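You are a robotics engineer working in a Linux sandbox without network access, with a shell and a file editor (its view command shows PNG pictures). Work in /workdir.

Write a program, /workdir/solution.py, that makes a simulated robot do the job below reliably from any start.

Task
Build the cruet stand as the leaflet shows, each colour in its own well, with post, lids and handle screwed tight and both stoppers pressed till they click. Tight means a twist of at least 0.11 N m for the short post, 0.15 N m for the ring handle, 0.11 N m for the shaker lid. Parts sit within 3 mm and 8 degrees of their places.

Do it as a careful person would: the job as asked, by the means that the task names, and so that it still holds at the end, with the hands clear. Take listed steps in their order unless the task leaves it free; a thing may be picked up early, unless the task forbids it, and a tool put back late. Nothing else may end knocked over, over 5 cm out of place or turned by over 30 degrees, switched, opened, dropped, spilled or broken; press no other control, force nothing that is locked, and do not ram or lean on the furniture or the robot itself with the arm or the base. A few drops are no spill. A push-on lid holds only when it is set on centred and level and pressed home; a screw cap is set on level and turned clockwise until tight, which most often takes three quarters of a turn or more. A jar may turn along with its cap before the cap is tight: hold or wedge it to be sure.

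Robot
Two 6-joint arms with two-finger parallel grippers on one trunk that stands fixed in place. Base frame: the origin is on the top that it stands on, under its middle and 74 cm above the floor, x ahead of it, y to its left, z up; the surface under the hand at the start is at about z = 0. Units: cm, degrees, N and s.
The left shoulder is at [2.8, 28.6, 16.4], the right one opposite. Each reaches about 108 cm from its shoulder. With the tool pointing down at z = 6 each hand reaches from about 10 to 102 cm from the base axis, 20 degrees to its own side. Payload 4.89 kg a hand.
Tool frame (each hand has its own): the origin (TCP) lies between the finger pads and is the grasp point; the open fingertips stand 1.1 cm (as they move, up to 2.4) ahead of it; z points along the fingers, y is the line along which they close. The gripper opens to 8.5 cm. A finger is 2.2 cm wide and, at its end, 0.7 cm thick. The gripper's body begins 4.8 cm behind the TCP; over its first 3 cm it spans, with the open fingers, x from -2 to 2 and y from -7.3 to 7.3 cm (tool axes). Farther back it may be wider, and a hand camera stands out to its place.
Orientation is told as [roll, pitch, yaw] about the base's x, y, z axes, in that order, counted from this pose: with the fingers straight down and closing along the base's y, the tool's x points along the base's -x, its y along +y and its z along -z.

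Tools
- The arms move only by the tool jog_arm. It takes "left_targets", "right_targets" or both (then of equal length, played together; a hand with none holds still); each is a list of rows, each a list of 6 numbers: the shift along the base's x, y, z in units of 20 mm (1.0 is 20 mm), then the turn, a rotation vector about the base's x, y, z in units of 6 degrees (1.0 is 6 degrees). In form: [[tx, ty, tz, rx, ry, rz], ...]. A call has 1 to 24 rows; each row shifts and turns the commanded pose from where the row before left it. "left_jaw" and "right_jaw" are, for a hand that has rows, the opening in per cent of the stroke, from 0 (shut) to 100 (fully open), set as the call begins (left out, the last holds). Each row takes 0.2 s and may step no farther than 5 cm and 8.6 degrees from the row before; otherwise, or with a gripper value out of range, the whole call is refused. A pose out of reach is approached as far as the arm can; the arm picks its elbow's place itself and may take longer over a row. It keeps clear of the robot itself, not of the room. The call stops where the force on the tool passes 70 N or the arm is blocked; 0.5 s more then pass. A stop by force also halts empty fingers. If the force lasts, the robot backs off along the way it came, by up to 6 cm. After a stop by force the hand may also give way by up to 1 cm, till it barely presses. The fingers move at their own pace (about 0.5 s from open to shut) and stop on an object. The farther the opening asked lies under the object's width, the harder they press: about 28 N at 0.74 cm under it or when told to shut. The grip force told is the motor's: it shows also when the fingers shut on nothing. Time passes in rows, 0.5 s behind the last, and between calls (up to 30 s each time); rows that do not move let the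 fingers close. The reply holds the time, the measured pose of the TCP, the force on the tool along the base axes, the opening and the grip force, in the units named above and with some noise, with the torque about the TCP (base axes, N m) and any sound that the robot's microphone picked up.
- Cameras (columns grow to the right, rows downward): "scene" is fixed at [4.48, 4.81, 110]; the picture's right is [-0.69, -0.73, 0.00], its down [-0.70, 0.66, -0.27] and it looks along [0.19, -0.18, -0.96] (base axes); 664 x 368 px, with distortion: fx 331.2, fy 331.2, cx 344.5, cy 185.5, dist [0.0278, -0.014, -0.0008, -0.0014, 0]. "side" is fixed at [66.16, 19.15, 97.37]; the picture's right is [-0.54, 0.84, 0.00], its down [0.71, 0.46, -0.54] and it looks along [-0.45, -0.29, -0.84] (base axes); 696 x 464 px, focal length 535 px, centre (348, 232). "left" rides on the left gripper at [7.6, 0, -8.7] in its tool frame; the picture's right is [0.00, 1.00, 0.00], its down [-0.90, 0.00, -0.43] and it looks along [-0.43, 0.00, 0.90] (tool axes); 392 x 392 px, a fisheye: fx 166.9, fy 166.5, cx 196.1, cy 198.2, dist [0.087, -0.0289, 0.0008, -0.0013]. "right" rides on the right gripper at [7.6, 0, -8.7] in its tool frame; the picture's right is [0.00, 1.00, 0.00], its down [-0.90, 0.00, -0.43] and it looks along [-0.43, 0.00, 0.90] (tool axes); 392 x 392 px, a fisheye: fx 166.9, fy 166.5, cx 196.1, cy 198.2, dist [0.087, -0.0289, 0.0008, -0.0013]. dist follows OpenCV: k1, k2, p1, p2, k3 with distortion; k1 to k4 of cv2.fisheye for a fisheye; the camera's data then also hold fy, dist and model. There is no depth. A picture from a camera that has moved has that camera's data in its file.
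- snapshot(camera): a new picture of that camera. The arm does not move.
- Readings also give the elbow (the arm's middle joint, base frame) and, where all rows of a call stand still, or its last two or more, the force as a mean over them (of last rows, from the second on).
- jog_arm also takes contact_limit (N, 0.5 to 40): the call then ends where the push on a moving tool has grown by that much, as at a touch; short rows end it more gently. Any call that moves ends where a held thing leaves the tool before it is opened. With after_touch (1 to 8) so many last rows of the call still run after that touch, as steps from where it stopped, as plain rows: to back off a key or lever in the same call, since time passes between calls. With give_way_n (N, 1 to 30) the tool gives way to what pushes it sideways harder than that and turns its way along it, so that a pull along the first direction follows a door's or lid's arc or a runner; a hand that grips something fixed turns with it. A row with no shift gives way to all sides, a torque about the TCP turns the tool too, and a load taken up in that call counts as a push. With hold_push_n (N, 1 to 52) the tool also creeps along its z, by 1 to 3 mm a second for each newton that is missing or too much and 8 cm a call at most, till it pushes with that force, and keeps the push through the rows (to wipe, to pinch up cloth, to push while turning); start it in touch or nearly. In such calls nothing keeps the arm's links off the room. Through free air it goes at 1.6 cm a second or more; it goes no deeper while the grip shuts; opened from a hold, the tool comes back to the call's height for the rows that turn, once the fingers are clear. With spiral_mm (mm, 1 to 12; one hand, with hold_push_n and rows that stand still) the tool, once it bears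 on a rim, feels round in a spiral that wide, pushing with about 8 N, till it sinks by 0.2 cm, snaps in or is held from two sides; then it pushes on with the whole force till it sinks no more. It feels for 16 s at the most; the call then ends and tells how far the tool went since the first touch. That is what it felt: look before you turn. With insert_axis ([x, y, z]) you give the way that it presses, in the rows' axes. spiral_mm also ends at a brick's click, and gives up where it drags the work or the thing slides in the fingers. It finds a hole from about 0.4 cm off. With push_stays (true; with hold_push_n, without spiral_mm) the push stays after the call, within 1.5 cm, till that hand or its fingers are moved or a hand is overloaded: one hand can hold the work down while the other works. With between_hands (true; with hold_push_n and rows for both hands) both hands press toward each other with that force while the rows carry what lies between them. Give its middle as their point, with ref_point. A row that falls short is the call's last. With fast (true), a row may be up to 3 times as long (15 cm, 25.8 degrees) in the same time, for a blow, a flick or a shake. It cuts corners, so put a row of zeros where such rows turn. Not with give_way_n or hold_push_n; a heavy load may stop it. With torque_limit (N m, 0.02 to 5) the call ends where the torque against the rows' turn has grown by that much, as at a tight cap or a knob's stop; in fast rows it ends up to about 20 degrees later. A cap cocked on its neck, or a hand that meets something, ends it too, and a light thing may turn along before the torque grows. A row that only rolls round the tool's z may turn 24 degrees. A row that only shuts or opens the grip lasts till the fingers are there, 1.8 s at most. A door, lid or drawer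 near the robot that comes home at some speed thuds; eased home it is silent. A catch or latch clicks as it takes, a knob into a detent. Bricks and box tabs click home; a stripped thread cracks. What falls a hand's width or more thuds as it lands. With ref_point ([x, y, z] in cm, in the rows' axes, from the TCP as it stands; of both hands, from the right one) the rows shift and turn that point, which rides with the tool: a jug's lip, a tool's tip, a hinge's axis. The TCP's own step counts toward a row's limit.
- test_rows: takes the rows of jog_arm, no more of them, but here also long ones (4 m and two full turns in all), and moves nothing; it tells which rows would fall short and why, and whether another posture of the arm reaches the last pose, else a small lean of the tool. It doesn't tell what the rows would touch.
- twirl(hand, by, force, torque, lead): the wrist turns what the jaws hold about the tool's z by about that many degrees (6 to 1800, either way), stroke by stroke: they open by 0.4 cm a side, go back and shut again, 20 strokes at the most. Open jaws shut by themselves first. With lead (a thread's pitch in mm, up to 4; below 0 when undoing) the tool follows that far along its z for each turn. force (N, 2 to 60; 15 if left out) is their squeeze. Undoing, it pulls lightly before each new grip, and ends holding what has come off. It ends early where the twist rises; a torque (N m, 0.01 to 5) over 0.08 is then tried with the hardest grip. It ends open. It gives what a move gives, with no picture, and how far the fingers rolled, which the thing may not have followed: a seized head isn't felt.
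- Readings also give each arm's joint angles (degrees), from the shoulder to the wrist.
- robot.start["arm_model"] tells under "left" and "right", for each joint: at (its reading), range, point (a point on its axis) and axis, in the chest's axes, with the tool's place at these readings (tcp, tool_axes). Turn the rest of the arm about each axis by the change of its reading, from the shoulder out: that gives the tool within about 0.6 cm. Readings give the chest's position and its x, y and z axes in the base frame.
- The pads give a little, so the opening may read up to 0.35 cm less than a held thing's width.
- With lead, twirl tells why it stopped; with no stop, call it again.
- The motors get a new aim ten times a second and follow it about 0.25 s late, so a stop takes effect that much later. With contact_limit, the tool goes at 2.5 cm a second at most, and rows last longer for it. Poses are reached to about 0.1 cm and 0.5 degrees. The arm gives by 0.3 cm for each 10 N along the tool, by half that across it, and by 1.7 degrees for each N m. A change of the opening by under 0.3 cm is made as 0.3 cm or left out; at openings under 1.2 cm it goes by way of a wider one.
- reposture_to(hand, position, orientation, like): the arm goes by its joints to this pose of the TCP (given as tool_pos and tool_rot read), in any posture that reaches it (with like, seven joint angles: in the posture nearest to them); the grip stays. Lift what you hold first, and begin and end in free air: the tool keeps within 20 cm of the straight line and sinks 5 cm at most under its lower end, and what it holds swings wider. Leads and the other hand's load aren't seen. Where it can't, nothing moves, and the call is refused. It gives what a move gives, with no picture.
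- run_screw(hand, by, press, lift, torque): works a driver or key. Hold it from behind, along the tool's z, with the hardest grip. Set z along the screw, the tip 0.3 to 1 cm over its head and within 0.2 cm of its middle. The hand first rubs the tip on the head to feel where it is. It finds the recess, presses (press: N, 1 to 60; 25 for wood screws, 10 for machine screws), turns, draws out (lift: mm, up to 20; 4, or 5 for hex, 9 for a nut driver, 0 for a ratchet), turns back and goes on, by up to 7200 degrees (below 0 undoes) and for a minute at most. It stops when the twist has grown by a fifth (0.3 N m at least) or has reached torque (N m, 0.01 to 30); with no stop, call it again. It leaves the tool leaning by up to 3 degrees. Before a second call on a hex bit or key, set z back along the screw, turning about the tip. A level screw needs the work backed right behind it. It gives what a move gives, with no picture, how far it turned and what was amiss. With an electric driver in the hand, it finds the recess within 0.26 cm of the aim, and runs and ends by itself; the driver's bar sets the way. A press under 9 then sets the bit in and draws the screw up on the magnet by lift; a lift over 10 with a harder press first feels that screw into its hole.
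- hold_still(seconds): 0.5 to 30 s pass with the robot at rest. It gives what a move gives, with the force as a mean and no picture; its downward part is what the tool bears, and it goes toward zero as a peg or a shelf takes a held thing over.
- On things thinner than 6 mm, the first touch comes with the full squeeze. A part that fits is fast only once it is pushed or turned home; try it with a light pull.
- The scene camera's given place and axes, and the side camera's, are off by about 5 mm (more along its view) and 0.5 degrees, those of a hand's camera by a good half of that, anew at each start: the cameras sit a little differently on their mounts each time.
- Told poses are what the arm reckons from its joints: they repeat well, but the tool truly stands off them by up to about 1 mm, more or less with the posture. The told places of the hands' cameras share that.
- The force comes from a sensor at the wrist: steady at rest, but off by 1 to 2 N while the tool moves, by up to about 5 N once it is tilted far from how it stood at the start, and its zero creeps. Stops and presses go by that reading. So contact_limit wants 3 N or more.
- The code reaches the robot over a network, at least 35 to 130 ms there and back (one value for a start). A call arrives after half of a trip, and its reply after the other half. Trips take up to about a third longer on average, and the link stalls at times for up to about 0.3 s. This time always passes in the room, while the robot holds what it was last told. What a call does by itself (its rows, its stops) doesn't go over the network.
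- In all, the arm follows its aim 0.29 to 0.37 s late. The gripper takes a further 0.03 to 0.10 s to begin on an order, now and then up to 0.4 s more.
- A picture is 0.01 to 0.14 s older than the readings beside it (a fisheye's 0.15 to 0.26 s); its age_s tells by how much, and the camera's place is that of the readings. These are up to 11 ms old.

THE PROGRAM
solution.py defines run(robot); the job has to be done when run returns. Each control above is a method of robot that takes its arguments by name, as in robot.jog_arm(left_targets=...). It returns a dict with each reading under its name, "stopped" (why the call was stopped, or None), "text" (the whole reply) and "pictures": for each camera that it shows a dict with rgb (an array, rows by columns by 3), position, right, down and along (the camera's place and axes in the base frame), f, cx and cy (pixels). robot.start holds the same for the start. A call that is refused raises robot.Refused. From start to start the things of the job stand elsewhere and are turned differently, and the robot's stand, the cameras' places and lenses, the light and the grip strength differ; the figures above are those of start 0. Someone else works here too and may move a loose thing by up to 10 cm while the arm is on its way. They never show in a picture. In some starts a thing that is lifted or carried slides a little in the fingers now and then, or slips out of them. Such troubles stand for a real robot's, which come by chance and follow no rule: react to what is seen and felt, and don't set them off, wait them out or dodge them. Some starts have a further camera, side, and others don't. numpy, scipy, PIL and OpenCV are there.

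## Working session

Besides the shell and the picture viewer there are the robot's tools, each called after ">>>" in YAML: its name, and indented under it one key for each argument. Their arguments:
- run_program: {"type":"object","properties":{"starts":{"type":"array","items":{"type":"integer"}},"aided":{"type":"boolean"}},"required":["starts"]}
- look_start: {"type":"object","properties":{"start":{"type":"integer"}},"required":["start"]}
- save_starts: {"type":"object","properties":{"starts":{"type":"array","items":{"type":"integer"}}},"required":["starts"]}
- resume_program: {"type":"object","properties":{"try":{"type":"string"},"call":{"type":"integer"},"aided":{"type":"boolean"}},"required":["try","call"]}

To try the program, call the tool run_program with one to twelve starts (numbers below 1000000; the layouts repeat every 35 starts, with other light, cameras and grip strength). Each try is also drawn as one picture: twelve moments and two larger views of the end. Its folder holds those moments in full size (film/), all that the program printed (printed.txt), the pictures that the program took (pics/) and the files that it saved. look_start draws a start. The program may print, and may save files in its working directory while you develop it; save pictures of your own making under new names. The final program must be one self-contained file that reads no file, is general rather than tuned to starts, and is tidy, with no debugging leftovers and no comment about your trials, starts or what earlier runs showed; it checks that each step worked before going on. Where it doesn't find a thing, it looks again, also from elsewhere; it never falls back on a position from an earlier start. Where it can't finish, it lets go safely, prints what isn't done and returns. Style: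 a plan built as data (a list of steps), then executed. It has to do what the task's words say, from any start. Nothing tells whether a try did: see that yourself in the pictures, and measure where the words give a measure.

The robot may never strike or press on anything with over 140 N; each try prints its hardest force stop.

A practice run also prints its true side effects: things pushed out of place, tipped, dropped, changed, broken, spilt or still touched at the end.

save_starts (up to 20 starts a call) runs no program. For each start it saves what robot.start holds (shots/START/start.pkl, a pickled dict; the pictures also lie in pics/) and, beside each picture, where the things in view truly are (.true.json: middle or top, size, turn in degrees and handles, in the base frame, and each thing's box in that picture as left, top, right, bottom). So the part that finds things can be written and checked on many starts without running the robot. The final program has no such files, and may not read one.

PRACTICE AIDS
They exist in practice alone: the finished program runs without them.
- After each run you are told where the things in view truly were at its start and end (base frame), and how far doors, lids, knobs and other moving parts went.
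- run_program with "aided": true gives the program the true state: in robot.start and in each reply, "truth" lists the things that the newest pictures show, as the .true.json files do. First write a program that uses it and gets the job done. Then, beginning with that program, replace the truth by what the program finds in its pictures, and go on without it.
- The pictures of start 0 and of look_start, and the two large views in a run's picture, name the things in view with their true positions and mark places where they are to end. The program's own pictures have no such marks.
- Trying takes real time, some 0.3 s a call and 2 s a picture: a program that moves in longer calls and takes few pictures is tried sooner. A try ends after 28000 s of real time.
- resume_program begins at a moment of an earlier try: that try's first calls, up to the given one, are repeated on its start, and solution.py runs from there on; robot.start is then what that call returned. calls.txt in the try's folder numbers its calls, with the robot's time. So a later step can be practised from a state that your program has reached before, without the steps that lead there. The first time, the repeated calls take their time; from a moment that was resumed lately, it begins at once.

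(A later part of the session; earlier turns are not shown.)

View /workdir/tmp/ends.png

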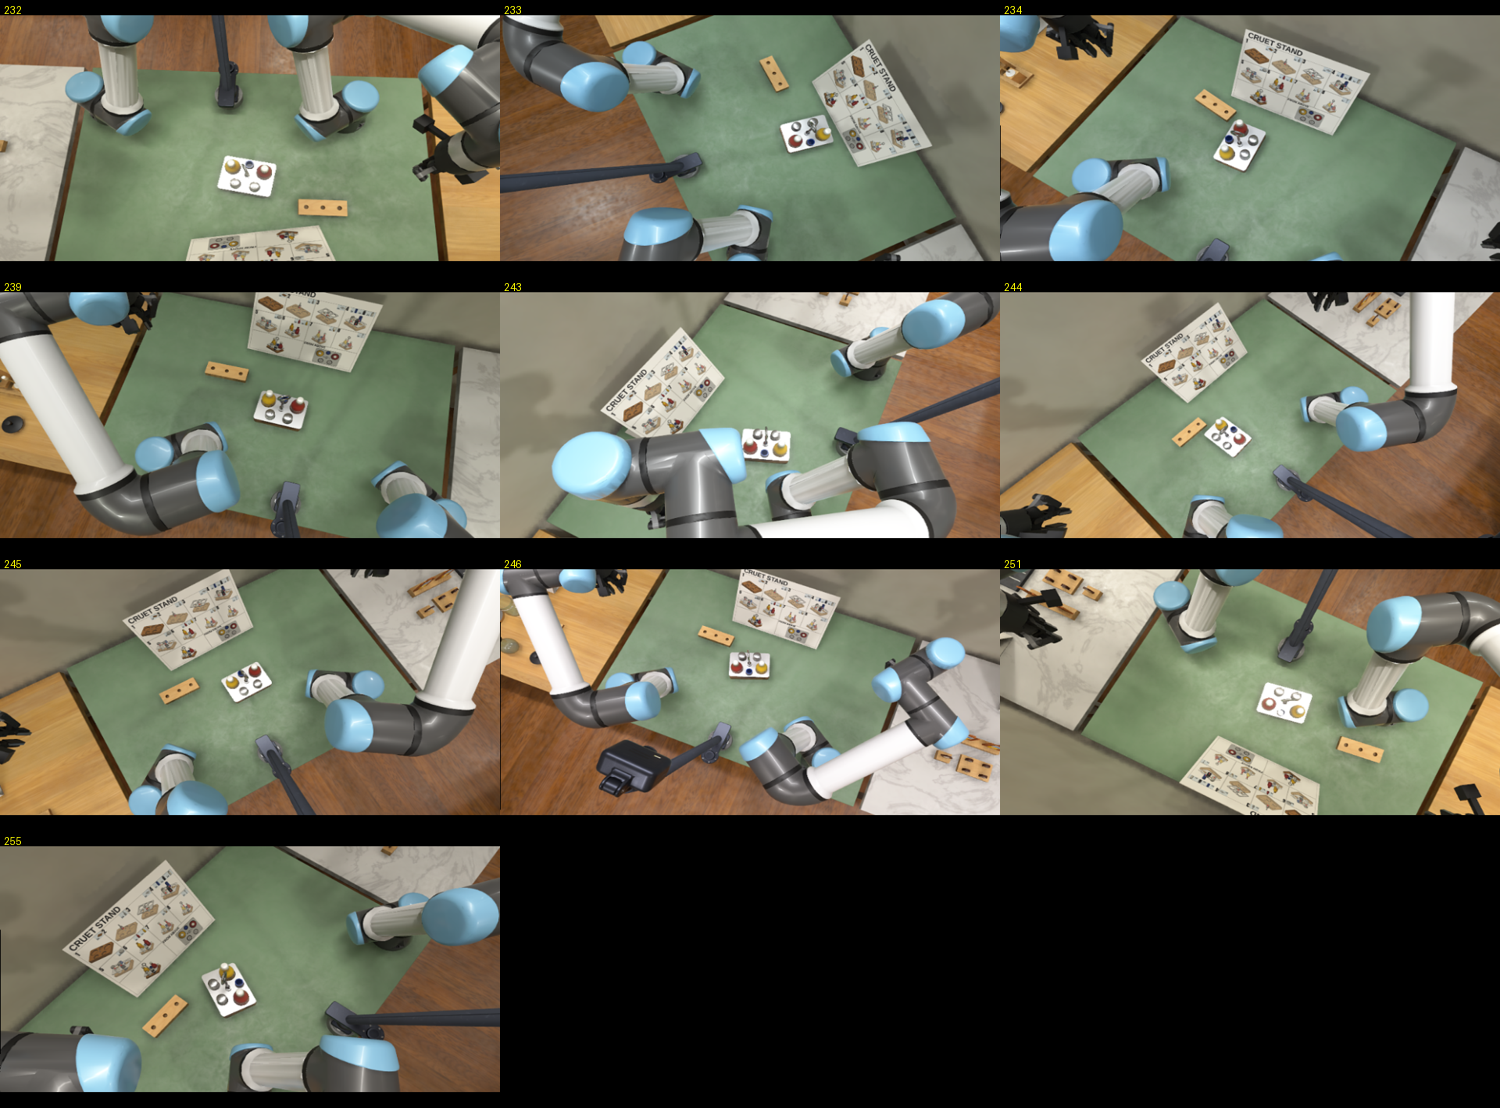

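View /workdir/tmp/crop.png

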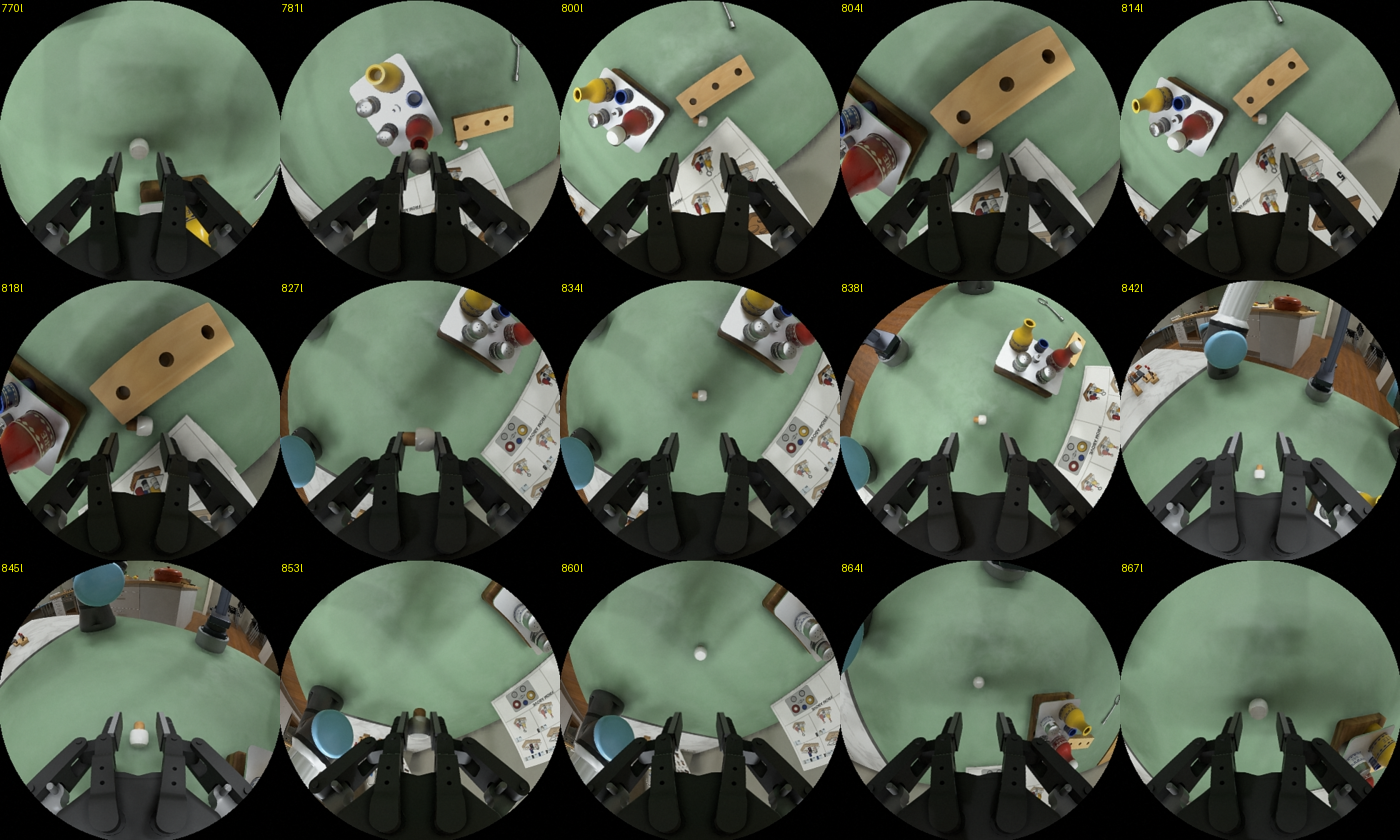

